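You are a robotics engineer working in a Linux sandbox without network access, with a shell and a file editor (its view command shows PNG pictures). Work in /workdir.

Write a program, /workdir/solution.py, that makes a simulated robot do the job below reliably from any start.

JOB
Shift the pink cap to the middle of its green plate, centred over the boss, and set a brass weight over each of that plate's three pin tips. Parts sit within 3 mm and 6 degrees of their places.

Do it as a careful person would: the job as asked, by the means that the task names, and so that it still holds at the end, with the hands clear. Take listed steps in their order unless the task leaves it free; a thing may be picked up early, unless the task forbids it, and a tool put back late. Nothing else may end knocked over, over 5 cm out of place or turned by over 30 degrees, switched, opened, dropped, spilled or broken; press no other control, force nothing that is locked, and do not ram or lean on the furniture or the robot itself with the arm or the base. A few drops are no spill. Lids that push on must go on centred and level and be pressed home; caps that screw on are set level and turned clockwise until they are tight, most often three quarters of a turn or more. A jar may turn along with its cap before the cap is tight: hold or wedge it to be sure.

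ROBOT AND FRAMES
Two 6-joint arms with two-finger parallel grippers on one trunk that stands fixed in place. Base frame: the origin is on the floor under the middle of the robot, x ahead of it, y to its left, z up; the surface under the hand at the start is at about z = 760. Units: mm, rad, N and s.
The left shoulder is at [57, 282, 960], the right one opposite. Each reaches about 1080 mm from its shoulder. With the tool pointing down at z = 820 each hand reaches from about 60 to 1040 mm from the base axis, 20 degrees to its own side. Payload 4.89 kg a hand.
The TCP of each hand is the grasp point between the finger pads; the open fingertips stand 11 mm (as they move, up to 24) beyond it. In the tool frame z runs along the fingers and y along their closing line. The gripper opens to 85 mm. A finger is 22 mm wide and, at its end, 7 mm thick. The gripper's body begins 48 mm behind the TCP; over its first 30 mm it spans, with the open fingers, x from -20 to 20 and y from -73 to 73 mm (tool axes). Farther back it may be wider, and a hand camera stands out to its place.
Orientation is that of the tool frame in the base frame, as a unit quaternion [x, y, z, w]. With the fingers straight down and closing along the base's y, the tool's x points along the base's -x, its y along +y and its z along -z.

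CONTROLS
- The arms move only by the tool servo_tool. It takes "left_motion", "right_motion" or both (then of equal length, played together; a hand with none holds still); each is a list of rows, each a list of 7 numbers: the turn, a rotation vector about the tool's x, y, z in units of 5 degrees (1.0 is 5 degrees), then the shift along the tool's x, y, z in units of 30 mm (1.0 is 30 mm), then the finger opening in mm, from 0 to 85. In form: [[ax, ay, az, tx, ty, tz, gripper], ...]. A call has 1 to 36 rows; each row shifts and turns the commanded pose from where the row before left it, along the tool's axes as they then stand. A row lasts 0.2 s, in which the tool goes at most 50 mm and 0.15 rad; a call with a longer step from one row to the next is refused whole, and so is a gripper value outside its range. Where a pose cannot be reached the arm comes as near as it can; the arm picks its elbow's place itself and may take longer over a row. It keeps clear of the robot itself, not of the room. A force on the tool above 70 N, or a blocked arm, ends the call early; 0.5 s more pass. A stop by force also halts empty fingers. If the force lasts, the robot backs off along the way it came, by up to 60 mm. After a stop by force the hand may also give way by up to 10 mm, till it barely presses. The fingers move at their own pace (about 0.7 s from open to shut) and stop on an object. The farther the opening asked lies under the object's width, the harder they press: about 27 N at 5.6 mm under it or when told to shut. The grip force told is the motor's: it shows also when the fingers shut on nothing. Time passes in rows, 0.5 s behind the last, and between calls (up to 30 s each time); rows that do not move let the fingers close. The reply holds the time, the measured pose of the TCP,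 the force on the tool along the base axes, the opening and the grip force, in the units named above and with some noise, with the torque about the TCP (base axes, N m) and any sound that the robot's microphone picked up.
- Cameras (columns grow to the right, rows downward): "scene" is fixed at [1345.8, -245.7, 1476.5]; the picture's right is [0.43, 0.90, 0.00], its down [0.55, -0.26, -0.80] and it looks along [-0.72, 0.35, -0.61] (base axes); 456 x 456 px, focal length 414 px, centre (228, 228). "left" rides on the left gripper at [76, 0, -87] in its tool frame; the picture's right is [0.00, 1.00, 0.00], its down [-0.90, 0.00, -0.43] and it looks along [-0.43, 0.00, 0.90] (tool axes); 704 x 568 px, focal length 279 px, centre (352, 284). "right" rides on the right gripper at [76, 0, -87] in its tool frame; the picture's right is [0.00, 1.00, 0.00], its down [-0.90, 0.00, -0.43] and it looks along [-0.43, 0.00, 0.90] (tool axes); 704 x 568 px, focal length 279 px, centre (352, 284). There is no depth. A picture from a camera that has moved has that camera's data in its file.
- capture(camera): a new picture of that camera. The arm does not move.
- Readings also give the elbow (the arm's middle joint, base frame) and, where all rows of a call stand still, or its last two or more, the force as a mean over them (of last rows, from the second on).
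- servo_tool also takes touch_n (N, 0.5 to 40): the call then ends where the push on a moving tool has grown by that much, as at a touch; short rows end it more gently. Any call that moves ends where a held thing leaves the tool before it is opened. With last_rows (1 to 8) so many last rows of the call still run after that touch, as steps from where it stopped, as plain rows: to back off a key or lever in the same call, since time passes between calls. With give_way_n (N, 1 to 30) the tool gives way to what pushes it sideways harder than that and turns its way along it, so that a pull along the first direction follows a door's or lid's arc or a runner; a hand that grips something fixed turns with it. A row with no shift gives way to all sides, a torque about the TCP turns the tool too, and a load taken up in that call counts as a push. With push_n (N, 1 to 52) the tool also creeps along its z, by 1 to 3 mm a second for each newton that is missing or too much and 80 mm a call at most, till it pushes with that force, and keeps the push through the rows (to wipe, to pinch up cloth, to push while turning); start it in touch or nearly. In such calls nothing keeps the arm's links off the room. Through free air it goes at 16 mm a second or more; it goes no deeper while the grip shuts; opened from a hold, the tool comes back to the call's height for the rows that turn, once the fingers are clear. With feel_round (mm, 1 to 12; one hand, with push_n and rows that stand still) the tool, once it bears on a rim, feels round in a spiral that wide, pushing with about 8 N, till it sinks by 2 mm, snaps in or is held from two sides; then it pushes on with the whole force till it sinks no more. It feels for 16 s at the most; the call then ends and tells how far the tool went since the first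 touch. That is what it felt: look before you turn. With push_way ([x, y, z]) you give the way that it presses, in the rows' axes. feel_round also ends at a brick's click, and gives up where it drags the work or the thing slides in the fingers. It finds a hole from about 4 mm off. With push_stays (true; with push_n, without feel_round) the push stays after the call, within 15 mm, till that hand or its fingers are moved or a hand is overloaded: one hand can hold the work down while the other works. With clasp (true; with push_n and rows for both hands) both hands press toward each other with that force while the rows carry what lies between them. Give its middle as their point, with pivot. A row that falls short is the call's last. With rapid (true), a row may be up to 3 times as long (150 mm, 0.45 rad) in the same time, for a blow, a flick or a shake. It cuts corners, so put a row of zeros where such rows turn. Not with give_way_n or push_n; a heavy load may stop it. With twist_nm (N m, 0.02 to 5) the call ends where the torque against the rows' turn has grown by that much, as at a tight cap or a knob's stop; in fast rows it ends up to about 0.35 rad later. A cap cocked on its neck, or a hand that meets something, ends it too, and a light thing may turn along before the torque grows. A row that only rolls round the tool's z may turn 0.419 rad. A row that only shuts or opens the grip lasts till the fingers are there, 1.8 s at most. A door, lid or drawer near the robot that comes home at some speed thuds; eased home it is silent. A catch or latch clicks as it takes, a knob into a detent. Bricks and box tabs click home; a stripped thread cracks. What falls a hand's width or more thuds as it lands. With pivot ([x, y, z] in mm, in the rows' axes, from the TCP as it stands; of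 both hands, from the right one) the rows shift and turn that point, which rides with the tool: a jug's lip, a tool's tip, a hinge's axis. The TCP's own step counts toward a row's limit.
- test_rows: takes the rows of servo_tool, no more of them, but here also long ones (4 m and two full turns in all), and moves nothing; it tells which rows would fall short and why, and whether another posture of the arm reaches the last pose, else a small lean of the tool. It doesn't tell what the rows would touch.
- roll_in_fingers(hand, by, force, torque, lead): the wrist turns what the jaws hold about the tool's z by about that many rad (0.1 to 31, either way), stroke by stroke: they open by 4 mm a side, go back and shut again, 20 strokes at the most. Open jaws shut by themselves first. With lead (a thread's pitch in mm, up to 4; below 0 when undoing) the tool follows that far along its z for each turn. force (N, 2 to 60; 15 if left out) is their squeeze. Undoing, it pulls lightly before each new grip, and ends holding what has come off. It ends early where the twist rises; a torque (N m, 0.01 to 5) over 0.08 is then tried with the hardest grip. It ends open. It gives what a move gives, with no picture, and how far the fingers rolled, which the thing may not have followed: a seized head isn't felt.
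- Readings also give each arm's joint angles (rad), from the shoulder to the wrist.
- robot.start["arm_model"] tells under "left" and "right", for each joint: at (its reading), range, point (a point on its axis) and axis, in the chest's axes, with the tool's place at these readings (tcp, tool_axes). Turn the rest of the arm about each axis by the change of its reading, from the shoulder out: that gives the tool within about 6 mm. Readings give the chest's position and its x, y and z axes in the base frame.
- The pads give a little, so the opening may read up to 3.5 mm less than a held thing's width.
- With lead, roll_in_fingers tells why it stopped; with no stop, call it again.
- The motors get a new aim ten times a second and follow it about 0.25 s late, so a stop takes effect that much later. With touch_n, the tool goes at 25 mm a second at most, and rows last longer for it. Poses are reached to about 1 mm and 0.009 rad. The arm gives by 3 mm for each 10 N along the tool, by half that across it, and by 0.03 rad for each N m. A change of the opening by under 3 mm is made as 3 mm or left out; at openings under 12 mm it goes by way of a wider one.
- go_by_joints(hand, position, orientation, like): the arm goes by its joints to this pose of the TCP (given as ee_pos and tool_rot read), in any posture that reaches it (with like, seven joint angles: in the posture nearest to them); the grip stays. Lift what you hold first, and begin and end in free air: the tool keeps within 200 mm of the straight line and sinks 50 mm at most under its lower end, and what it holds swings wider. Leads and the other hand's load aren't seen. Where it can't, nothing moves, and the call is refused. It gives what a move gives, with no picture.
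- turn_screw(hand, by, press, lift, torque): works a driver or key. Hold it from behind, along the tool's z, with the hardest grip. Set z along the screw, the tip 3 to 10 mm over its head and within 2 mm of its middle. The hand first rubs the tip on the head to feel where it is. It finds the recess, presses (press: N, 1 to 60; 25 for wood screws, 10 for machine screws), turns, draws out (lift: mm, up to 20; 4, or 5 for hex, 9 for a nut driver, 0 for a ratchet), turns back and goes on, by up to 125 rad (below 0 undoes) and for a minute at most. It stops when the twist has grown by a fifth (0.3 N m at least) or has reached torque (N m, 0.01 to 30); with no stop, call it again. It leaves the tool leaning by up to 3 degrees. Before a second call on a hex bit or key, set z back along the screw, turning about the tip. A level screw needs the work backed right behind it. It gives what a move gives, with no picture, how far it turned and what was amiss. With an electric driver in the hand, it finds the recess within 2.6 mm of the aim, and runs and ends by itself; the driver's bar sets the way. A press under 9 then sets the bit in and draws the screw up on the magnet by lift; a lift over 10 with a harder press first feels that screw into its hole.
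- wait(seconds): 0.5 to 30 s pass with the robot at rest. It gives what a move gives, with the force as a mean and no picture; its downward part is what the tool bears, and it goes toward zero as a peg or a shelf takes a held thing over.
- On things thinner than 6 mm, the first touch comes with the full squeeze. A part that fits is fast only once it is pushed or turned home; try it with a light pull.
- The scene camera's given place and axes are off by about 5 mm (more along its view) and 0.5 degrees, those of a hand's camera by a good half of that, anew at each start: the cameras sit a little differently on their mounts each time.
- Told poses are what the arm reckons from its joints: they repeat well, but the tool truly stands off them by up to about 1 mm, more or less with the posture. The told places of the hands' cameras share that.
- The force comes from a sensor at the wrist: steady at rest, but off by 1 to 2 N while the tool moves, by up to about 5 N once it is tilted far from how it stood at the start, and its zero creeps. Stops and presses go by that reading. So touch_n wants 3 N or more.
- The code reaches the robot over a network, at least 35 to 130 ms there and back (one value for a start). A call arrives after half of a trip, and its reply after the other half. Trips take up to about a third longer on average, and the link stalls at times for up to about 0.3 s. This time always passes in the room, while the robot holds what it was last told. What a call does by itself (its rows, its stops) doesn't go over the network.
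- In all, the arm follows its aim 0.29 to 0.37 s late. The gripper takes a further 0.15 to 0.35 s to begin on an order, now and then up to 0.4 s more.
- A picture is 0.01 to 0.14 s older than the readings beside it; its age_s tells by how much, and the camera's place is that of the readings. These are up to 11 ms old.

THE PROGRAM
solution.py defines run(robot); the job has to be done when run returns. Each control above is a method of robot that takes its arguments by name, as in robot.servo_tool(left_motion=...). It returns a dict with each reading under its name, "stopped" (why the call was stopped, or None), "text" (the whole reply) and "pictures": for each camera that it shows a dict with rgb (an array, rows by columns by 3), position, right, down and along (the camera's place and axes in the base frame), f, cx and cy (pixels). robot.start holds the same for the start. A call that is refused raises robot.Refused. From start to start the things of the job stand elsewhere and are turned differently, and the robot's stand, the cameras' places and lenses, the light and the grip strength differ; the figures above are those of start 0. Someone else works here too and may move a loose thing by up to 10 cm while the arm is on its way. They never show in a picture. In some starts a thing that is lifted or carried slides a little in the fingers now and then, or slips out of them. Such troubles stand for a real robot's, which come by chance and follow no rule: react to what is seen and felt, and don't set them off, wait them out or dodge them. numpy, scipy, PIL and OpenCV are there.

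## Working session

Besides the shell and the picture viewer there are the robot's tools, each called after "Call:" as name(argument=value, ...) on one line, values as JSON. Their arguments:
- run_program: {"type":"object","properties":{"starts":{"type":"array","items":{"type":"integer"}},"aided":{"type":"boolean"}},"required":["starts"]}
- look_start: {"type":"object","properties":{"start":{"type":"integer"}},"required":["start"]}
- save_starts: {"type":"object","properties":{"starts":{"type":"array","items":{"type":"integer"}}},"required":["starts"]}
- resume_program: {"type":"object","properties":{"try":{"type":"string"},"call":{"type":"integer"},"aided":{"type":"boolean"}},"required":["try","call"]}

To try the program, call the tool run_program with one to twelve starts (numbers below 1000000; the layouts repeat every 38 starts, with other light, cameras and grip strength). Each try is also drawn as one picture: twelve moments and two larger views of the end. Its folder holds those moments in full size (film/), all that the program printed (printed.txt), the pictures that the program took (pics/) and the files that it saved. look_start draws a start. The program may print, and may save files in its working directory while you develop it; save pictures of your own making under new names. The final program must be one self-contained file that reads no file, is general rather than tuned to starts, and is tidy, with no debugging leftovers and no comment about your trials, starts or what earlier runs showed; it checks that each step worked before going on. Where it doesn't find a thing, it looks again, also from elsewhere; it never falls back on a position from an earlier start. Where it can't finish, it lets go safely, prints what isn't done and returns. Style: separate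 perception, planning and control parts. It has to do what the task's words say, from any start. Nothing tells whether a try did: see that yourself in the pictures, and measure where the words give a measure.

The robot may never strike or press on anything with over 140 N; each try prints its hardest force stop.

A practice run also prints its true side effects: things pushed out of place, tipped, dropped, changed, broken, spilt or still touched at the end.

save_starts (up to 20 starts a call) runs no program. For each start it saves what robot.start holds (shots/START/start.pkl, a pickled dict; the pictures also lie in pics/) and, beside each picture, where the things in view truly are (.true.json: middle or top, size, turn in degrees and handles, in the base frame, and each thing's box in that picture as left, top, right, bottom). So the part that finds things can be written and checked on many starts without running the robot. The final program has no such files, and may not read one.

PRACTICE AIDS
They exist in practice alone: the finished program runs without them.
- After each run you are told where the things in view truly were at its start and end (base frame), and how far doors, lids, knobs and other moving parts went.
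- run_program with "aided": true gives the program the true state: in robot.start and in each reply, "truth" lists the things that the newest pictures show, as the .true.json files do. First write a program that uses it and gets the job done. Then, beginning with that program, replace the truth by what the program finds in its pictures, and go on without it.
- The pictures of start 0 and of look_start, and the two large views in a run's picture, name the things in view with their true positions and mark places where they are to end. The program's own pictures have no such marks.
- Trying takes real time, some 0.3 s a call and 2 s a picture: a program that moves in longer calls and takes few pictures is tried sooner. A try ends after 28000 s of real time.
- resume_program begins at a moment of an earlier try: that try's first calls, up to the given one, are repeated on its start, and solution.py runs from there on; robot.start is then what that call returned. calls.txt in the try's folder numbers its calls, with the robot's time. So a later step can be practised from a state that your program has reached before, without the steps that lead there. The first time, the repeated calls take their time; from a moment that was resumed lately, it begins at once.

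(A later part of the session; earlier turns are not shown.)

```bash
cd /workdir; ls; ls dev runs src; wc -l src/*.py; cat src/a_head.py
```

```text
dev
pics
runs
shots
solution.py
src
start0
tools_crop.py
tools_list.py
dev:
build.sh
data.py
kin.py
lib0.py
lib1.py
log.py
pics.py
plate.pkl
platefit.py
rect.py
show.py
sol.py
t1.py
t2.py
t3.py
t4.py
t5.py
t6.py
t7.py
t8.py
t9.py
util.py
x1.py

runs:
002_start1
004_start1
005_start36
005_start37
006_start24
007_start24
008_start0
008_start1
008_start2
008_start3

src:
a_head.py
b_perception.py
c_planning.py
d_control.py
e_job.py
  116 src/a_head.py
  417 src/b_perception.py
  237 src/c_planning.py
  176 src/d_control.py
  208 src/e_job.py
 1154 total
"""Centre the pink cap over the boss of its green plate and set a brass weight over each pin tip.

Units are mm, rad, N and s; places are in the base frame unless said otherwise.
The parts of the program: geometry, perception, planning, control, and the job itself.
"""
from collections import namedtuple

import cv2
import numpy as np
from scipy.ndimage import gaussian_filter1d
from scipy.spatial.transform import Rotation

BENCH_Z = 760.0
DRAWER_Z = BENCH_Z - 10.0
UP = np.array([0.0, 0.0, 1.0])
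DEG = np.pi / 180


class Trouble(Exception):
    """A step did not work out."""


# ======================================================================================
# Geometry
# ======================================================================================

def norm(v):
    return float(np.linalg.norm(v))


def unit(v):
    return np.asarray(v, float) / norm(v)


def cross(a, b):
    return np.array([a[1] * b[2] - a[2] * b[1], a[2] * b[0] - a[0] * b[2], a[0] * b[1] - a[1] * b[0]])


def apart(a, b):
    """The horizontal distance between two places."""
    return norm((a - b)[:2])


def angle(a, b):
    return float(np.arccos(np.clip(unit(a) @ unit(b), -1, 1)))


def level(azimuth):
    """The horizontal unit vector with this azimuth."""
    return np.stack([np.cos(azimuth), np.sin(azimuth), 0.0 * azimuth], -1)


def rotation(vector):
    return cv2.Rodrigues(np.asarray(vector, float))[0]


def rotation_vector(matrix):
    return Rotation.from_matrix(matrix).as_rotvec()


class Pose:
    """A rigid placement: the origin p and the axes as the columns of R."""

    def __init__(self, p=(0, 0, 0), R=np.eye(3)):
        self.p, self.R = np.asarray(p, float), R

    @classmethod
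    def along(cls, p, axis):
        """A pose with its z along the axis and its y horizontal."""
        z = unit(axis)
        y = unit(cross(UP, z)) if abs(z[2]) < 1 - 1e-9 else np.array([0.0, 1.0, 0.0])
        return cls(p, np.column_stack([cross(y, z), y, z]))

    @property
    def axis(self):
        return self.R[..., 2]

    def __matmul__(self, other):
        return Pose(self.p + self.R @ other.p, self.R @ other.R)

    def inverse(self):
        return Pose(-self.p @ self.R, self.R.T)

    def place(self, points):
        """From this pose's frame into the outer one."""
        return np.asarray(points) @ self.R.T + self.p

    def local(self, points):
        """From the outer frame into this pose's."""
        return (np.asarray(points) - self.p) @ self.R

    def shifted(self, shift):
        return Pose(self.p + shift, self.R)

    def nudged(self, step):
        """Shifted by step[:3] and turned by step[3:], both along its own axes."""
        return self @ Pose(step[:3], rotation(step[3:]))

    def spun(self, turn):
        return self @ Pose(R=rotation(UP * turn))

    def flipped(self):
        return self @ Pose(R=np.diag([-1.0, 1.0, -1.0]))

    def step_to(self, other):
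        """The step for which nudged() gives the other pose."""
        return np.r_[self.local(other.p), rotation_vector(self.R.T @ other.R)]


def leaning(p, azimuth, lean):
    """A tool pose with the camera on the side of the azimuth and the fingers leaning that way."""
    ahead = level(azimuth)
    x, z = ahead * np.cos(lean) + UP * np.sin(lean), ahead * np.sin(lean) - UP * np.cos(lean)
    return Pose(p, np.column_stack([x, cross(z, x), z]))
```

```bash
cd /workdir; cat src/b_perception.py
```

```text
# ======================================================================================
# Perception
# ======================================================================================

class Camera:
    """How a camera truly sits, as a correction to its told pose."""

    def __init__(self):
        self.correction = Pose()


class View:
    """One picture, with its camera's geometry and the colour cues drawn from it."""

    def __init__(self, picture, camera):
        self.camera, self.f = camera, picture["f"]
        self.middle = np.array([picture["cx"], picture["cy"]]) - 0.5
        axes = np.column_stack([picture[k] for k in ("right", "down", "along")])
        self.told = Pose(picture["position"], Rotation.from_matrix(axes).as_matrix())
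        rgb = cv2.GaussianBlur(np.asarray(picture["rgb"], np.float32), (0, 0), 0.5)
        self.size = np.array(rgb.shape[1::-1])
        logs = np.log(rgb + 8)
        lit = logs[..., 0] > np.median(logs[..., 0])
        cast = np.median(logs[lit] - logs[lit].mean(1, keepdims=True), axis=0)
        red, green, blue = np.moveaxis(logs - np.clip(cast, -0.05, 0.05), -1, 0)
        self.maps = {
            "light": logs.mean(-1),
            "rgb": rgb,
            "warm": red - green,
            "green": green - (red + blue) / 2,
            "pink": np.minimum(red - green - 0.26, 0.45 * (red - green) - (green - blue) - 0.08),
            "brass": np.minimum(green - blue - 0.3, 2 * np.minimum(
                red - green + 0.04, 0.85 * (green - blue) - (red - green))),
        }

    @property
    def pose(self):
        return self.told @ self.camera.correction

    def project(self, points, pose=None):
        q = (pose or self.pose).local(points)
        return q[..., :2] / np.maximum(q[..., 2:], 1.0) * self.f + self.middle

    def ray(self, pixel):
        return unit(self.pose.R @ np.r_[(pixel - self.middle) / self.f, 1.0])

    def on_level(self, pixel, z):
        """Where the pixel's ray comes down to this height, or None."""
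        ray, origin = self.ray(pixel), self.pose.p
        return origin + ray * (z - origin[2]) / ray[2] if ray[2] < -0.2 and origin[2] > z else None

    def shows(self, pixels):
        return ((pixels > 1) & (pixels < self.size - 2)).all(-1)

    def sample(self, name, pixels):
        """A colour cue at a two-dimensional array of pixels."""
        return cv2.remap(self.maps[name], pixels.astype(np.float32), None, cv2.INTER_LINEAR,
                         borderMode=cv2.BORDER_REPLICATE)

    def blobs(self, name):
        """Middle and area of each patch of this colour."""
        mask = cv2.morphologyEx((self.maps[name] > 0).astype(np.uint8), cv2.MORPH_OPEN, np.ones((3, 3)))
        _, _, stats, middles = cv2.connectedComponentsWithStats(mask)
        return list(zip(middles[1:], stats[1:, cv2.CC_STAT_AREA]))


def robust_step(misfit, offset, spread, scale):
    """One reweighted Gauss-Newton step for misfit(step), in pixels, with a prior.

    The parameters stand off their prior by offset, and the prior has the given spread.
    """
    r = misfit(np.zeros(len(spread)))
    slopes = np.column_stack([(misfit(e) - r) / 1e-4 for e in np.eye(len(spread)) * 1e-4])
    weights = 1 / (1 + (r / scale) ** 2) ** 2
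    normal = slopes.T @ (slopes * weights[:, None]) + np.diag(1 / spread ** 2)
    return -np.linalg.solve(normal, slopes.T @ (weights * r) + offset / spread ** 2)


# ---- The plate -----------------------------------------------------------------------

class Plate:
    """The glued plate. Its frame has the origin at the foot of the boss and x toward the tab."""

    HEIGHT = BENCH_Z + 42.0
    PINS = np.array([[96.9, -93.4, 0.0], [96.9, 23.9, 0.0], [-114.8, -93.1, 0.0]])
    PIN_HEIGHT = 5.0
    SLOT, GLUE, EDGE, HOLE = range(4)
    LINES = {
        SLOT: [(-60.4, -0.2, -28.4, 0.1), (-52.5, -30.1, -31.1, -17.5), (-41.9, -42.7, -23.1, -22.3),
               (-29.0, -52.2, -15.5, -27.5), (0.1, -59.8, 0.1, -29.4), (31.1, -52.1, 16.3, -26.9),
               (43.5, -42.5, 24.8, -23.8), (51.1, -29.7, 30.7, -17.2), (29.4, -0.6, 60.2, 0.2),
               (23.0, 12.6, 53.4, 30.6), (22.4, 22.4, 33.3, 33.3), (25.1, 41.3, 30.0, 51.4),
               (0.0, 44.2, -0.5, 60.2), (-15.6, 28.5, -29.8, 52.5), (-24.3, 23.1, -38.6, 38.6),
               (-21.6, 12.6, -51.1, 31.1)],
        GLUE: [(-105.0, 81.6, -105.4, -19.4), (-104.7, -23.8, -91.6, -72.4), (-77.6, -84.3, 27.0, -83.4),
               (31.0, -82.6, 56.3, -77.1), (69.8, -66.1, 82.8, -50.2), (84.8, -45.8, 86.7, 45.6),
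               (97.2, 53.8, 97.3, 76.6)],
        EDGE: [(-126.7, 106.6, -127.2, -103.4), (-119.0, -109.2, 113.0, -110.0),
               (119.4, -103.4, 119.6, 72.6), (113.0, 114.3, -119.0, 114.4)],
    }
    LINE_HEIGHT = {SLOT: 0.0, GLUE: 0.5, EDGE: 1.0}

    def __init__(self, pose):
        self.pose = pose
        marks = []
        for kind, lines in self.LINES.items():
            z = self.LINE_HEIGHT[kind]
            for x0, y0, x1, y1 in lines:
                a, b = np.array([x0, y0, z]), np.array([x1, y1, z])
                count = int(norm(b - a) / (6 if kind == self.EDGE else 3))
                marks += [(p, unit(cross(b - a, UP)), kind) for p in np.linspace(a, b, count)]
        for pin in self.PINS:
            marks += [(pin + 4.6 * level(a), level(a), self.HOLE) for a in np.arange(16) * np.pi / 8]
        self.points, self.normals, self.kinds = (np.array(column) for column in zip(*marks))

    @classmethod
    def search(cls, views, near):
        """The best match for slots and glue bead within 300 mm of a place, or None."""
        cell, span, half = 1.5, 290, 84
        steps = np.arange(-span, span + 1) * cell
        grid = np.stack(np.meshgrid(near[0] + steps, near[1] + steps, [cls.HEIGHT], indexing="ij"), -1)[:, :, 0]
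        cues = {cls.SLOT: 0.0, cls.GLUE: 0.0}
        for view in views:
            pixels = view.project(grid)
            green = (cv2.medianBlur(view.sample("green", pixels), 5) > 0.05).astype(np.uint8)
            green = cv2.morphologyEx(green, cv2.MORPH_CLOSE, np.ones((9, 9))) * view.shows(pixels)
            dark = cv2.morphologyEx(view.sample("light", pixels), cv2.MORPH_BLACKHAT, np.ones((5, 5)))
            tan = cv2.morphologyEx(view.sample("warm", pixels), cv2.MORPH_TOPHAT, np.ones((7, 7)))
            cues[cls.SLOT] += cv2.GaussianBlur(np.minimum(dark / 0.3, 1) * green, (0, 0), 1.2)
            cues[cls.GLUE] += cv2.GaussianBlur(np.minimum(tan / 0.15, 1) * green, (0, 0), 1.2)
        model, matches = cls(Pose()), []
        for yaw in np.arange(-20, 20.1, 2.5) * DEG:
            score = 0.0
            for kind, cue in cues.items():
                cells = np.rint(Pose().spun(yaw).place(model.points[model.kinds == kind]) / cell).astype(int)
                cells = cells[(abs(cells) <= half).all(1)] + half
                pattern = np.zeros((2 * half + 1,) * 2, np.float32)
                pattern[cells[:, 0], cells[:, 1]] = 1 / len(cells)
                score += cv2.filter2D(cue, -1, pattern - cv2.GaussianBlur(pattern, (0, 0), 4))
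            score = score[half:-half, half:-half]
            i, j = np.unravel_index(score.argmax(), score.shape)
            matches.append((score[i, j], Pose(grid[i + half, j + half]).spun(yaw)))
        model.pose = max(matches, key=lambda match: match[0])[1]
        seen = max(views, key=lambda view: model.trace(view, model.pose, 7)[0].sum())
        model.pose = model.fit([seen], spread=8.0, turn=3 * DEG)[0]
        found = model.kinds[model.agreeing(seen, model.pose, 1.5)]
        return model if (found == cls.SLOT).sum() >= 45 and (found == cls.GLUE).sum() >= 40 else None

    def trace(self, view, pose, reach):
        """Looks across each mark for its line: which marks were found, and at which pixels."""
        step, rim = 0.25, 12
        across = np.arange(-int(reach / step) - rim, int(reach / step) + rim + 1) * step
        pixels = view.project(pose.place(self.points[:, None] + across[:, None] * self.normals[:, None]))
        light, warm, green = (view.sample(name, pixels) for name in ("light", "warm", "green"))

        def slope(signal, width, order):
            return gaussian_filter1d(signal, width / step, order=order) * (width / step) ** order

        response = np.choose(self.kinds[:, None], [
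            slope(light, 0.8, 2), -6 * slope(warm, 1.2, 2), -5 * slope(green, 0.6, 1), 2 * slope(light, 0.8, 2)])
        i, j = np.arange(len(self.kinds)), response[:, rim:-rim].argmax(1) + rim
        before, peak, after = response[i, j - 1], response[i, j], response[i, j + 1]
        offset = across[j] + step * np.clip((before - after) / (2 * (before - 2 * peak + after) - 1e-9), -1, 1)
        inner, outer = j - rim + 2, j + rim - 2
        found = (peak > 0.07) & (peak >= before) & (peak >= after) & view.shows(pixels).all(1)
        found &= np.minimum(light[i, inner], light[i, outer]) > light.max(1) - 1.1
        found &= (green[i, inner] > 0.04) | (self.kinds == self.HOLE)
        found &= (green[i, outer] > 0.04) | (self.kinds == self.EDGE)
        sight = pose.local(view.pose.p) - self.points
        facing = (sight * self.normals).sum(1) / sight[:, 2]
        found &= np.choose(self.kinds, [True, True, facing < 0.3, facing > -0.2])
        return found, view.project(pose.place(self.points + offset[:, None] * self.normals))

    def _misfit(self, view, camera_pose, pose, found, pixels):
        """How far, in pixels, the traced lines lie beside the model's."""
        points, normals = self.points[found], self.normals[found]
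        at = view.project(pose.place(points), camera_pose)
        way = view.project(pose.place(points + np.cross(normals, UP)), camera_pose) - at
        gap = pixels[found] - at
        return (gap[:, 0] * way[:, 1] - gap[:, 1] * way[:, 0]) / np.linalg.norm(way, axis=1)

    def agreeing(self, view, pose, tolerance):
        """Which marks the view shows where this pose puts them."""
        found, pixels = self.trace(view, pose, 2.5)
        found[found] = abs(self._misfit(view, view.pose, pose, found, pixels)) < tolerance
        return found

    def fit(self, views, spread, turn, calibrate=None):
        """The pose that suits the views, and how many marks agree with it.

        With calibrate, the mount of that camera is fitted too, and corrected.
        """
        pose = self.pose
        spreads = np.r_[spread, spread, spread if len(views) == 1 else 1.0, 1e-6, 1e-6, turn]
        if calibrate:
            spreads = np.r_[spreads, [4.0] * 3, [0.3 * DEG] * 3]
        for reach in (7, 4, 2.5, 2) if spread > 3 or calibrate else (3.5, 2.5, 2):
            traced = [(view, *self.trace(view, pose, reach)) for view in views]

            def misfit(step):
                return np.concatenate([
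                    self._misfit(view, view.pose.nudged(step[6:]) if view.camera is calibrate else view.pose,
                                 pose.nudged(step[:6]), found, pixels) for view, found, pixels in traced])

            for scale in (2 * reach, reach, reach / 1.5):
                offset = self.pose.step_to(pose)
                if calibrate:
                    offset = np.r_[offset, Pose().step_to(calibrate.correction)]
                step = robust_step(misfit, offset, spreads, scale)
                pose = pose.nudged(step[:6])
                if calibrate:
                    calibrate.correction = calibrate.correction.nudged(step[6:])
        return pose, sum(int(self.agreeing(view, pose, 1.0).sum()) for view in views)

    def seen_in(self, view):
        """The pose as one close view has it, so that the errors of arm and camera cancel."""
        pose, agreeing = self.fit([view], spread=0.5, turn=0.1 * DEG)
        return pose if agreeing >= 40 else self.pose


# ---- The cap and the weights ---------------------------------------------------------

Sighting = namedtuple("Sighting", "pose score")


class Part:
    """A turned part, known by its colour and outline. Its frame is at its middle, z to its top."""

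    FLOORS = (BENCH_Z, Plate.HEIGHT, DRAWER_Z)

    def __init__(self, name, colour, pieces, flank, opening):
        """Each piece is convex and given as rings (z, radius); the flank is the span of z to grip."""
        self.name, self.colour, self.flank, self.opening = name, colour, flank, opening
        circle = level(np.arange(40) * np.pi / 20)
        self.pieces = [np.concatenate([circle * r + UP * z for z, r in rings]) for rings in pieces]
        self.points = np.concatenate(self.pieces)
        self.radius, self.half_height = self.points[:, 0].max(), self.points[:, 2].max()

    def foot(self, pose):
        """The height of its lowest point."""
        return pose.place(self.points)[:, 2].min()

    def resting(self, place, axis, floor):
        pose = Pose.along(place, axis)
        return pose.shifted(UP * (floor - self.foot(pose)))

    def outline(self, view, pose, count=72):
        """Points of the part that lie on its outline in the view, and the outline's normals."""
        flat = [view.project(pose.place(piece)).astype(np.float32) for piece in self.pieces]
        orders = [cv2.convexHull(pixels, returnPoints=False).ravel() for pixels in flat]
        hulls = [pixels[order] for pixels, order in zip(flat, orders)]
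        spacing = max(cv2.arcLength(hull, True) for hull in hulls) / count
        points, normals = [], []
        for piece, order, hull in zip(self.pieces, orders, hulls):
            sides = np.roll(hull, -1, 0) - hull
            lengths = np.linalg.norm(sides, axis=1) + 1e-9
            ends = np.cumsum(lengths)
            at = np.arange(0, ends[-1], spacing + 1e-6)
            k = np.searchsorted(ends, at)
            share = (1 - (ends[k] - at) / lengths[k])[:, None]
            pixels = hull[k] + sides[k] * share
            free = np.array([all(other is hull or cv2.pointPolygonTest(other, pixel, True) < -0.5
                                 for other in hulls) for pixel in pixels.tolist()])
            points.append((piece[order[k]] * (1 - share) + piece[np.roll(order, -1)[k]] * share)[free])
            normals.append((sides[k, ::-1] * [1, -1] / lengths[k, None])[free])
        return np.concatenate(points), np.concatenate(normals)

    def edges(self, view, pixels, normals, reach):
        """How far along each normal the part's colour ends; NaN where it doesn't within reach."""
        if not len(pixels):
            return np.zeros(0)
        step, rim = 0.5, 5
        across = np.arange(-int(reach / step) - rim, int(reach / step) + rim + 1) * step
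        lines = pixels[:, None] + across[:, None] * normals[:, None]
        inside = view.sample(self.colour, lines) > 0
        ends = inside[:, :-2 * rim] & inside[:, rim:-rim] & ~inside[:, rim + 1:1 - rim] & ~inside[:, 2 * rim:]
        i, j = np.arange(len(lines)), np.where(ends, abs(across[rim:-rim]), np.inf).argmin(1) + rim
        ramp = view.sample("rgb", lines[i[:, None], j[:, None] + np.arange(-rim, rim + 1)])
        ramp -= ramp[:, -2:].mean(1, keepdims=True)
        contrast = ramp[:, :2].mean(1, keepdims=True)
        cover = np.clip((ramp * contrast).sum(2) / ((contrast ** 2).sum(2) + 1e-6), 0, 1)
        gaps = across[j] + step * (cover.sum(1) - rim - 0.5)
        return np.where(ends.any(1) & view.shows(lines[i, j]), gaps, np.nan)

    def support(self, view, pose):
        """How well the view bears out the outline, from 0 to 1."""
        points, normals = self.outline(view, pose)
        gaps = self.edges(view, view.project(pose.place(points)), normals, 4)
        tolerance = 0.9 + 0.4 * view.f / norm(pose.p - view.pose.p)
        return float(np.nansum(np.exp(-0.5 * (gaps / tolerance) ** 2)) / max(len(gaps), 1))

    def fit(self, views, guess, spread, turn, reach=5.0):
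        """The pose near the guess whose outline suits the views, with its support.

        Spread and turn tell how far the guess may be off, along and about its own axes;
        reach is how far from its outline an edge is sought.
        """
        pose, spreads = guess, np.r_[np.broadcast_to(spread, 3), np.broadcast_to(turn, 2), 0.0] + 1e-6
        for share in (1, 1, 0.6, 0.4, 0.25, 0.15, 0.1):
            traced, scales = [], []
            for view in views:
                span = max(reach * share * view.f / norm(pose.p - view.pose.p), 2.5)
                points, normals = self.outline(view, pose)
                pixels = view.project(pose.place(points))
                gaps = self.edges(view, pixels, normals, span)
                found = np.isfinite(gaps)
                wanted = (pixels * normals).sum(1) + gaps
                traced.append((view, view.pose, points[found], normals[found], wanted[found]))
                scales += [0.7 * span] * found.sum()

            def misfit(step):
                moved = pose.nudged(step)
                return np.concatenate([(view.project(moved.place(points), eye) * normals).sum(1) - wanted
                                       for view, eye, points, normals, wanted in traced])

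            for _ in range(2):
                pose = pose.nudged(robust_step(misfit, guess.step_to(pose), spreads, np.array(scales)))
        supports = sorted(self.support(view, pose) for view in views)
        return Sighting(pose, float(np.mean(supports[len(supports) // 3:])))

    def fit_resting(self, views, guess, reach=5.0):
        """A fit in which the part keeps the guess's height and tilt."""
        if abs(guess.axis[2]) > 0.5:
            return self.fit(views, guess, (10.0, 10.0, 0.2), 0.002, reach)
        return self.fit(views, Pose.along(guess.p, guess.axis), (0.2, 10.0, 10.0), (0.5, 0.002), reach)

    def likeness(self, views, pose):
        """What the inside of the outline says for this pose, to be added to its support."""
        return 0.0

    def identify(self, views, place):
        """How the part near a place lies. Resting on a known floor counts as likelier."""
        def judged(sighting, bonus=0.0):
            return Sighting(sighting.pose, sighting.score + bonus + self.likeness(views, sighting.pose))

        reach = 0.7 * self.radius
        axes = [UP, -UP] + [level(a) + UP * rise for rise in (-1, 0, 1) for a in np.arange(6) * np.pi / 3]
        rough = max((self.fit(views, Pose.along(place, axis), 10.0, 0.5, reach) for axis in axes),
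                    key=lambda sighting: sighting.score).pose
        options = [judged(self.fit(views, pose, 10.0, 0.5)) for pose in (rough, rough.flipped())]
        sideways = level(np.arctan2(rough.axis[1], rough.axis[0]))
        for floor in self.FLOORS:
            for axis, bonus in (UP, 0.1), (-UP, 0.06), (sideways, 0.06), (-sideways, 0.06):
                guess = self.resting(rough.p, axis, floor)
                if abs(guess.p[2] - rough.p[2]) < 16:
                    options.append(judged(self.fit_resting(views, guess, reach), bonus))
        return max(options, key=lambda sighting: sighting.score)

    def places(self, views):
        """Where the views show a patch of the part's colour and size, the best agreed first."""
        heights = np.arange(DRAWER_Z + 10, Plate.HEIGHT + 45, 4.0)
        patches = [[pixel for pixel, area in view.blobs(self.colour) if self._has_size(view, pixel, area)]
                   for view in views]
        rays = [(view.pose.p, np.array([view.ray(pixel) for pixel in pixels]))
                for view, pixels in zip(views, patches) if pixels]

        def agreement(place):
            misses = [np.linalg.norm(np.cross(ways, place - eye), axis=1).min() for eye, ways in rays]
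            return sum(1 / (1 + (miss / self.radius) ** 2) for miss in misses) - 5e-4 * abs(place[2] - BENCH_Z - 15)

        ranked = sorted((max((view.on_level(pixel, z) for z in heights), key=agreement)
                         for view, pixels in zip(views, patches) for pixel in pixels), key=agreement, reverse=True)
        places = []
        for place in ranked:
            if all(apart(place, other) > 1.6 * self.radius for other in places):
                places.append(place)
        return places

    def _has_size(self, view, pixel, area):
        place = view.on_level(pixel, BENCH_Z + 30)
        if place is None:
            return False
        return 0.2 < area / cv2.contourArea(cv2.convexHull(view.project(place + self.points).astype(np.float32))) < 2.6

    def fills(self, view, pose):
        """The share of the part's picture that has its colour or is lost in glare."""
        pixels = view.project(pose.place(np.stack([self.points * share for share in (0.3, 0.55, 0.8)])))
        return float(((view.sample(self.colour, pixels) > -0.05) | (view.sample("rgb", pixels).min(-1) > 190)).mean())

    def has_shifted(self, earlier, pose, later):
        """Whether a part that was at this pose looks shifted in a later view from the same hand."""
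        points, normals = self.outline(earlier, pose)
        pixels = earlier.project(pose.place(points))
        before, after = (self.edges(view, pixels, normals, 3) for view in (earlier, later))
        telling = np.isfinite(before) & (abs(normals[:, 1]) > 0.5)
        return (abs(after - before)[telling] < 0.8).sum() <= 0.4 * telling.sum()


class Cap(Part):
    """The cap. Seen from its open end, the rim is brighter than the hollow within."""

    def likeness(self, views, pose):
        circle = level(np.arange(48) * np.pi / 24)
        rings = np.stack([circle * r - UP * self.half_height for r in (33.6, 29.5)])
        contrasts = []
        for view in views:
            if unit(pose.p - view.pose.p) @ pose.axis > 0.3:
                rim, hollow = np.log(view.sample("rgb", view.project(pose.place(rings)))[..., 0] + 8)
                contrasts.append(np.median(rim - hollow))
        return float(np.clip(np.mean(contrasts) - 0.12, -0.15, 0.15)) if contrasts else 0.0


CAP = Cap("cap", "pink", flank=(-11.0, 4.0), opening=85.0,
          pieces=[[(-13.0, 34.8), (-11.0, 36.4), (2.0, 36.2), (8.5, 34.6), (11.5, 33.0), (13.0, 30.2)]])
WEIGHT = Part("weight", "brass", flank=(-4.5, 13.5), opening=46.0,
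              pieces=[[(-6.0, 11.0), (-5.0, 11.9), (13.7, 11.9), (15.0, 10.8)], [(-15.0, 7.2), (-6.0, 7.2)]])


def is_bare(view, spot, half_size=(50.0, 130.0)):
    """Whether the view shows plain, empty bench all round a spot."""
    xs, ys = (np.arange(-half, half + 1, 2.0) for half in half_size)
    pixels = view.project(spot + np.stack(np.meshgrid(xs, ys, [0.0]), -1)[:, :, 0])
    light = cv2.medianBlur(view.sample("light", pixels), 5)
    steps = cv2.morphologyEx(light, cv2.MORPH_GRADIENT, np.ones((3, 3)))
    return bool(view.shows(pixels).all() and (steps > 0.15).sum() < 12)
```

```bash
cd /workdir; cat src/c_planning.py
```

```text
# ======================================================================================
# Planning
# ======================================================================================

CRUISE_Z = Plate.HEIGHT + 90.0
SPINS = Pose(R=np.array([rotation(UP * turn) for turn in np.arange(0, 360, 4) * DEG]))

Posture = namedtuple("Posture", "wrist angles joint slack")
Stance = namedtuple("Stance", "tool cost")
Move = namedtuple("Move", "arm part source pick target put cost")


class Arm:
    """One arm: a turning base, two links in an upright plane, and a wrist of three joints."""

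    ROLL_LIMIT = 2.95

    def __init__(self, start, side):
        model, chest = start["arm_model"][side], np.array(start["chest position"])
        points, tcp = np.array(model["point"]) + chest, np.array(model["tcp"]) + chest
        normal, pointing = unit(model["axis"][1]), np.array(model["tool_axes"][2])
        self.side, self.base = side, points[0]
        self.span = norm(cross(points[3] - points[1], normal)) + norm(cross(points[4] - points[3], normal))
        self.hand = (tcp - points[5]) @ pointing
        wrist = tcp - pointing * self.hand
        self.link = abs((wrist - points[5]) @ unit(model["axis"][5]))
        self.offset = (wrist - self.base) @ normal

    def heading(self, place):
        x, y, _ = (place - self.base).T
        return np.arctan2(y, x) - np.arcsin(np.clip(self.offset / np.hypot(x, y), -1, 1))

    def posture(self, tool):
        """The wrist's place and angles, the place of its first joint, and the reach to spare.

        The tool may be one pose or a stack of them.
        """
        x, y, z = np.moveaxis(tool.R, -1, 0)
        wrist = tool.p - z * self.hand
        heading = self.heading(wrist)
        ahead, normal = level(heading), level(heading + np.pi / 2)
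        link = np.cross(z, normal)
        link /= np.linalg.norm(link, axis=-1, keepdims=True) + 1e-9
        angles = np.array([np.arctan2(link[..., 2], (link * ahead).sum(-1)),
                           np.arccos(np.clip((z * normal).sum(-1), -1, 1)),
                           np.arctan2((link * y).sum(-1), -(link * x).sum(-1))])
        joint = wrist - self.link * link
        slack = self.span - np.linalg.norm(joint - self.offset * normal - self.base, axis=-1)
        return Posture(wrist, angles, joint, slack)

    def allows(self, posture, spare=1.5):
        off_the_trunk = np.minimum(posture.wrist[..., 0], posture.joint[..., 0]) > self.base[0] + 150
        in_reach = (posture.slack > spare) & (posture.slack < 500)
        return off_the_trunk & in_reach & (abs(posture.angles[2]) < self.ROLL_LIMIT)

    def path(self, start, goal):
        """A function from 0..1 to tool poses on the way, on which no wrist joint winds up."""
        step = start.step_to(goal)
        if norm(step[3:]) < 0.1 and norm(step[:3]) < 150:
            return lambda share: start.nudged(share * step)
        first, last = self.posture(start), self.posture(goal)

        def pose_at(share):
            wrist = first.wrist + share * (last.wrist - first.wrist)
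            pitch, swing, roll = first.angles + share * (last.angles - first.angles)
            ahead = level(self.heading(wrist))
            normal, link = cross(UP, ahead), ahead * np.cos(pitch) + UP * np.sin(pitch)
            z = normal * np.cos(swing) + cross(normal, link) * np.sin(swing)
            p = np.r_[(wrist + z * self.hand)[:2], start.p[2] + share * (goal.p[2] - start.p[2])]
            return Pose(p, np.column_stack([-link, cross(link, z), z])).spun(roll)

        return pose_at

    def parked(self):
        """A pose high beside the robot, out of the other arm's way."""
        return leaning(self.base + [300.0, np.sign(self.base[1]) * 190.0, 140.0], np.pi, 0.0)

    def viewpoint(self, mount, place, height=CRUISE_Z, aside=0.0, turn=30 * DEG, lean=30 * DEG):
        """A tool pose from which the camera sees a place clear of the fingers, or None.

        The camera is turned off the arm's heading by turn and stands beside the place by aside.
        """
        azimuth = self.heading(place) + np.sign(self.offset) * turn
        tool = leaning(UP * height, azimuth, lean)
        eye = tool @ mount
        sight = eye.R @ [0.0, -0.3, 1.0]
        spot = eye.p + sight * (place[2] - eye.p[2]) / sight[2]
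        tool = tool.shifted(place - spot + level(azimuth + np.pi / 2) * aside)
        outward = level(self.heading(place))
        for shift in 0, -20, 20, -40, 40, -60, 60, -80, 80, -100, 100, -130, 130:
            if self.allows(self.posture(tool.shifted(outward * shift)), spare=20.0):
                return tool.shifted(outward * shift)
        return None


class Gripper:
    """The shape of a hand, in the tool frame."""

    PAD_WIDTH, PAD_LENGTH = 22.0, 37.0
    BULK = np.array([(0, y, -70, 22) for y in (-50, -25, 0, 25, 50)]
                    + [(76, y, -87, 12) for y in (-20, 0, 20)]
                    + [(55, 0, -100, 20), (-45, 0, -115, 25), (0, 0, -110, 45), (0, 0, -170, 48)], float)

    @staticmethod
    def tip(opening):
        """How far the fingertips stand beyond the TCP: they move on an arc."""
        return np.sqrt(57.15 ** 2 - (opening / 2 - 5.2) ** 2) - 33.15

    @classmethod
    def balls(cls, part):
        """Balls (x, y, z, radius) that cover the hand while it opens and shuts on the part."""
        finger = [(0, 11, 0), (0, 11, 7.5), (9, 11, 8), (18, 11, 9), (28, 11, 12), (38, 14, 20), (50, 18, 28)]
        return np.r_[[(x * breadth, side * (opening / 2 + out), cls.tip(opening) - back, 0.0)
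                      for opening, rows in ((part.opening, finger), (2 * part.radius, finger[:2]))
                      for back, breadth, out in rows for x in (-1, 0, 1) for side in (-1, 1)], cls.BULK]

    @classmethod
    def grasps(cls, part):
        """Every firm grasp across the part, as a Stance in its frame, the best first."""
        tip, flank = cls.tip(2 * part.radius), UP * np.arange(part.flank[0] + 0.25, part.flank[1], 0.5)[:, None]
        grasps = []
        for pitch in np.arange(-175, 181, 5) * DEG:
            centred = leaning(flank.mean(0), 0.0, pitch)
            for across in (-10, -7, -4, 0, 4, 7, 10):
                for depth in (0, 2, 4, 7, 11):
                    tool = centred @ Pose((-across, 0.0, depth - tip))
                    x, _, z = tool.local(flank).T
                    contact = 0.5 * ((abs(x) < cls.PAD_WIDTH / 2 - 0.5) & (z < tip - 0.5)).sum()
                    if contact >= 7.5:
                        grasps.append(Stance(tool, 0.3 * (np.ptp(part.flank) - contact)
                                             + 0.04 * abs(across) + 0.04 * (11 - depth)))
        return sorted(grasps, key=lambda grasp: grasp.cost)


class Surroundings:
    """What the hand has to keep off: the fixture, as it stands round the plate, and loose parts."""

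    BLOCKS = [((-128, -111), (121, 115), 2.0),       # the plate with its glue bead
              ((115, 75), (198, 115), 3.0),          # its tab
              ((-128, 110), (121, 147), -3.0),       # the blocks that carry it
              ((-230, 315), (700, 375), 105.0)]      # the drawer's front

    def __init__(self, plate, loose=()):
        """Loose parts are given as (part, place of its middle)."""
        self.plate = plate
        self.posts = [(plate.pose.p, 7.0, plate.pose.p[2] + 13.0)]
        self.posts += [(pin, 5.0, pin[2] + Plate.PIN_HEIGHT) for pin in plate.pose.place(Plate.PINS)]
        self.posts += [(place, part.radius + 2.0, place[2] + part.half_height + 2.0) for part, place in loose]

    def clearance(self, middles, radii, floor):
        """How far each ball stays off everything on its way down from above."""
        local = self.plate.pose.local(middles)
        clear = middles[..., 2] - floor
        for low, high, top in self.BLOCKS:
            beside = np.linalg.norm(local[..., :2] - np.clip(local[..., :2], low, high), axis=-1)
            clear = np.minimum(clear, np.maximum(np.where(beside > 0, beside, -np.inf), local[..., 2] - top))
        for place, radius, top in self.posts:
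            beside = np.linalg.norm(middles[..., :2] - place[:2], axis=-1) - radius
            clear = np.minimum(clear, np.maximum(beside, middles[..., 2] - top))
        return clear - radii


class Planner:
    """Chooses arm, grasp and tool poses to bring one kind of part from one pose to another."""

    MOST_LEAN = 57 * DEG

    def __init__(self, part, arms):
        self.part, self.arms = part, arms
        self.grasps, self.balls = Gripper.grasps(part), Gripper.balls(part)

    def stance(self, arm, grasp, pose, surroundings):
        """The best tool pose for this grasp of the part at this pose, or None."""
        tools = pose @ SPINS @ grasp
        lean, skew = np.arccos(np.clip(-tools.axis[:, 2], -1, 1)), abs(tools.R[:, 2, 1])
        usable = (lean < self.MOST_LEAN) & (skew < 0.26)
        if not usable.any():
            return None
        posture = arm.posture(tools)
        usable &= arm.allows(posture) & arm.allows(arm.posture(tools.shifted(UP * (CRUISE_Z - tools.p[:, 2:]))))
        k = np.flatnonzero(usable)
        if not len(k):
            return None
        middles = np.concatenate([self.balls[:, :3] @ tools.R[k].transpose(0, 2, 1) + tools.p[k, None],
                                  posture.wrist[k, None], posture.joint[k, None]], 1)
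        radii = np.r_[self.balls[:, 3], 62.0, 62.0]
        clear = surroundings.clearance(middles, radii, max(self.part.foot(pose), BENCH_Z - 4))
        least, bulk = clear.min(1), clear[:, radii > 0].min(1)
        roll = posture.angles[2, k] * np.sign(arm.offset)
        cost = (np.maximum(6 - least, 0) + 0.05 * np.maximum(12 - least, 0) + 0.02 * np.maximum(50 - bulk, 0)
                + 0.15 * np.maximum(25 - posture.slack[k], 0) + 6 * skew[k]
                + 0.6 * abs(lean[k] - 15 * DEG) + 0.15 * abs(roll - 2.6))
        cost[(least < 2.5) | (bulk < 8)] = np.inf
        best = cost.argmin()
        return Stance(Pose(tools.p[k[best]], tools.R[k[best]]), cost[best]) if np.isfinite(cost[best]) else None

    def _from_above(self, grasp, *poses):
        """Whether the grasp can come from far enough above with the part at each of the poses."""
        return all(abs(np.arccos(-grasp.axis[2]) - np.arccos(np.clip(pose.axis[2], -1, 1))) < self.MOST_LEAN for pose in poses)

    def direct(self, source, target, surroundings):
        """The best move from source to target in one grasp, or None."""
        best, grasps = None, [grasp for grasp in self.grasps if self._from_above(grasp.tool, source, target)]
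        for handicap, arm in enumerate(self.arms):
            for grasp in grasps:
                limit = (best.cost if best else np.inf) - grasp.cost - 1.5 * handicap
                if limit <= 0:
                    break
                put = self.stance(arm, grasp.tool, target, surroundings)
                pick = put and put.cost < limit and self.stance(arm, grasp.tool, source, surroundings)
                if pick and put.cost + pick.cost < limit:
                    cost = grasp.cost + put.cost + pick.cost + 1.5 * handicap
                    best = Move(arm, self.part, source, pick.tool, target, put.tool, cost)
        return best

    def rests(self, spot):
        """Poses in which the part can be left at a spot on the bench, the most useful first."""
        axes = (UP, level(90 * DEG), level(-90 * DEG), -UP)
        return [self.part.resting(spot, axis, BENCH_Z) for axis in axes]

    def by_way_of(self, spots, source, surroundings):
        """A move to one of the bare spots that makes the part more upright or easier to take."""
        for kind in range(4):
            for spot in spots:
                move = self.direct(source, self.rests(spot)[kind], surroundings)
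                if move:
                    return move
        return None


def aligned(tool, held, target):
    """The tool pose nearest to this one that has the held part exactly at the target."""
    now = tool @ held
    R = rotation(cross(now.axis, target.axis) / np.sinc(angle(now.axis, target.axis) / np.pi)) @ tool.R
    return Pose(target.p - R @ held.p, R)
```

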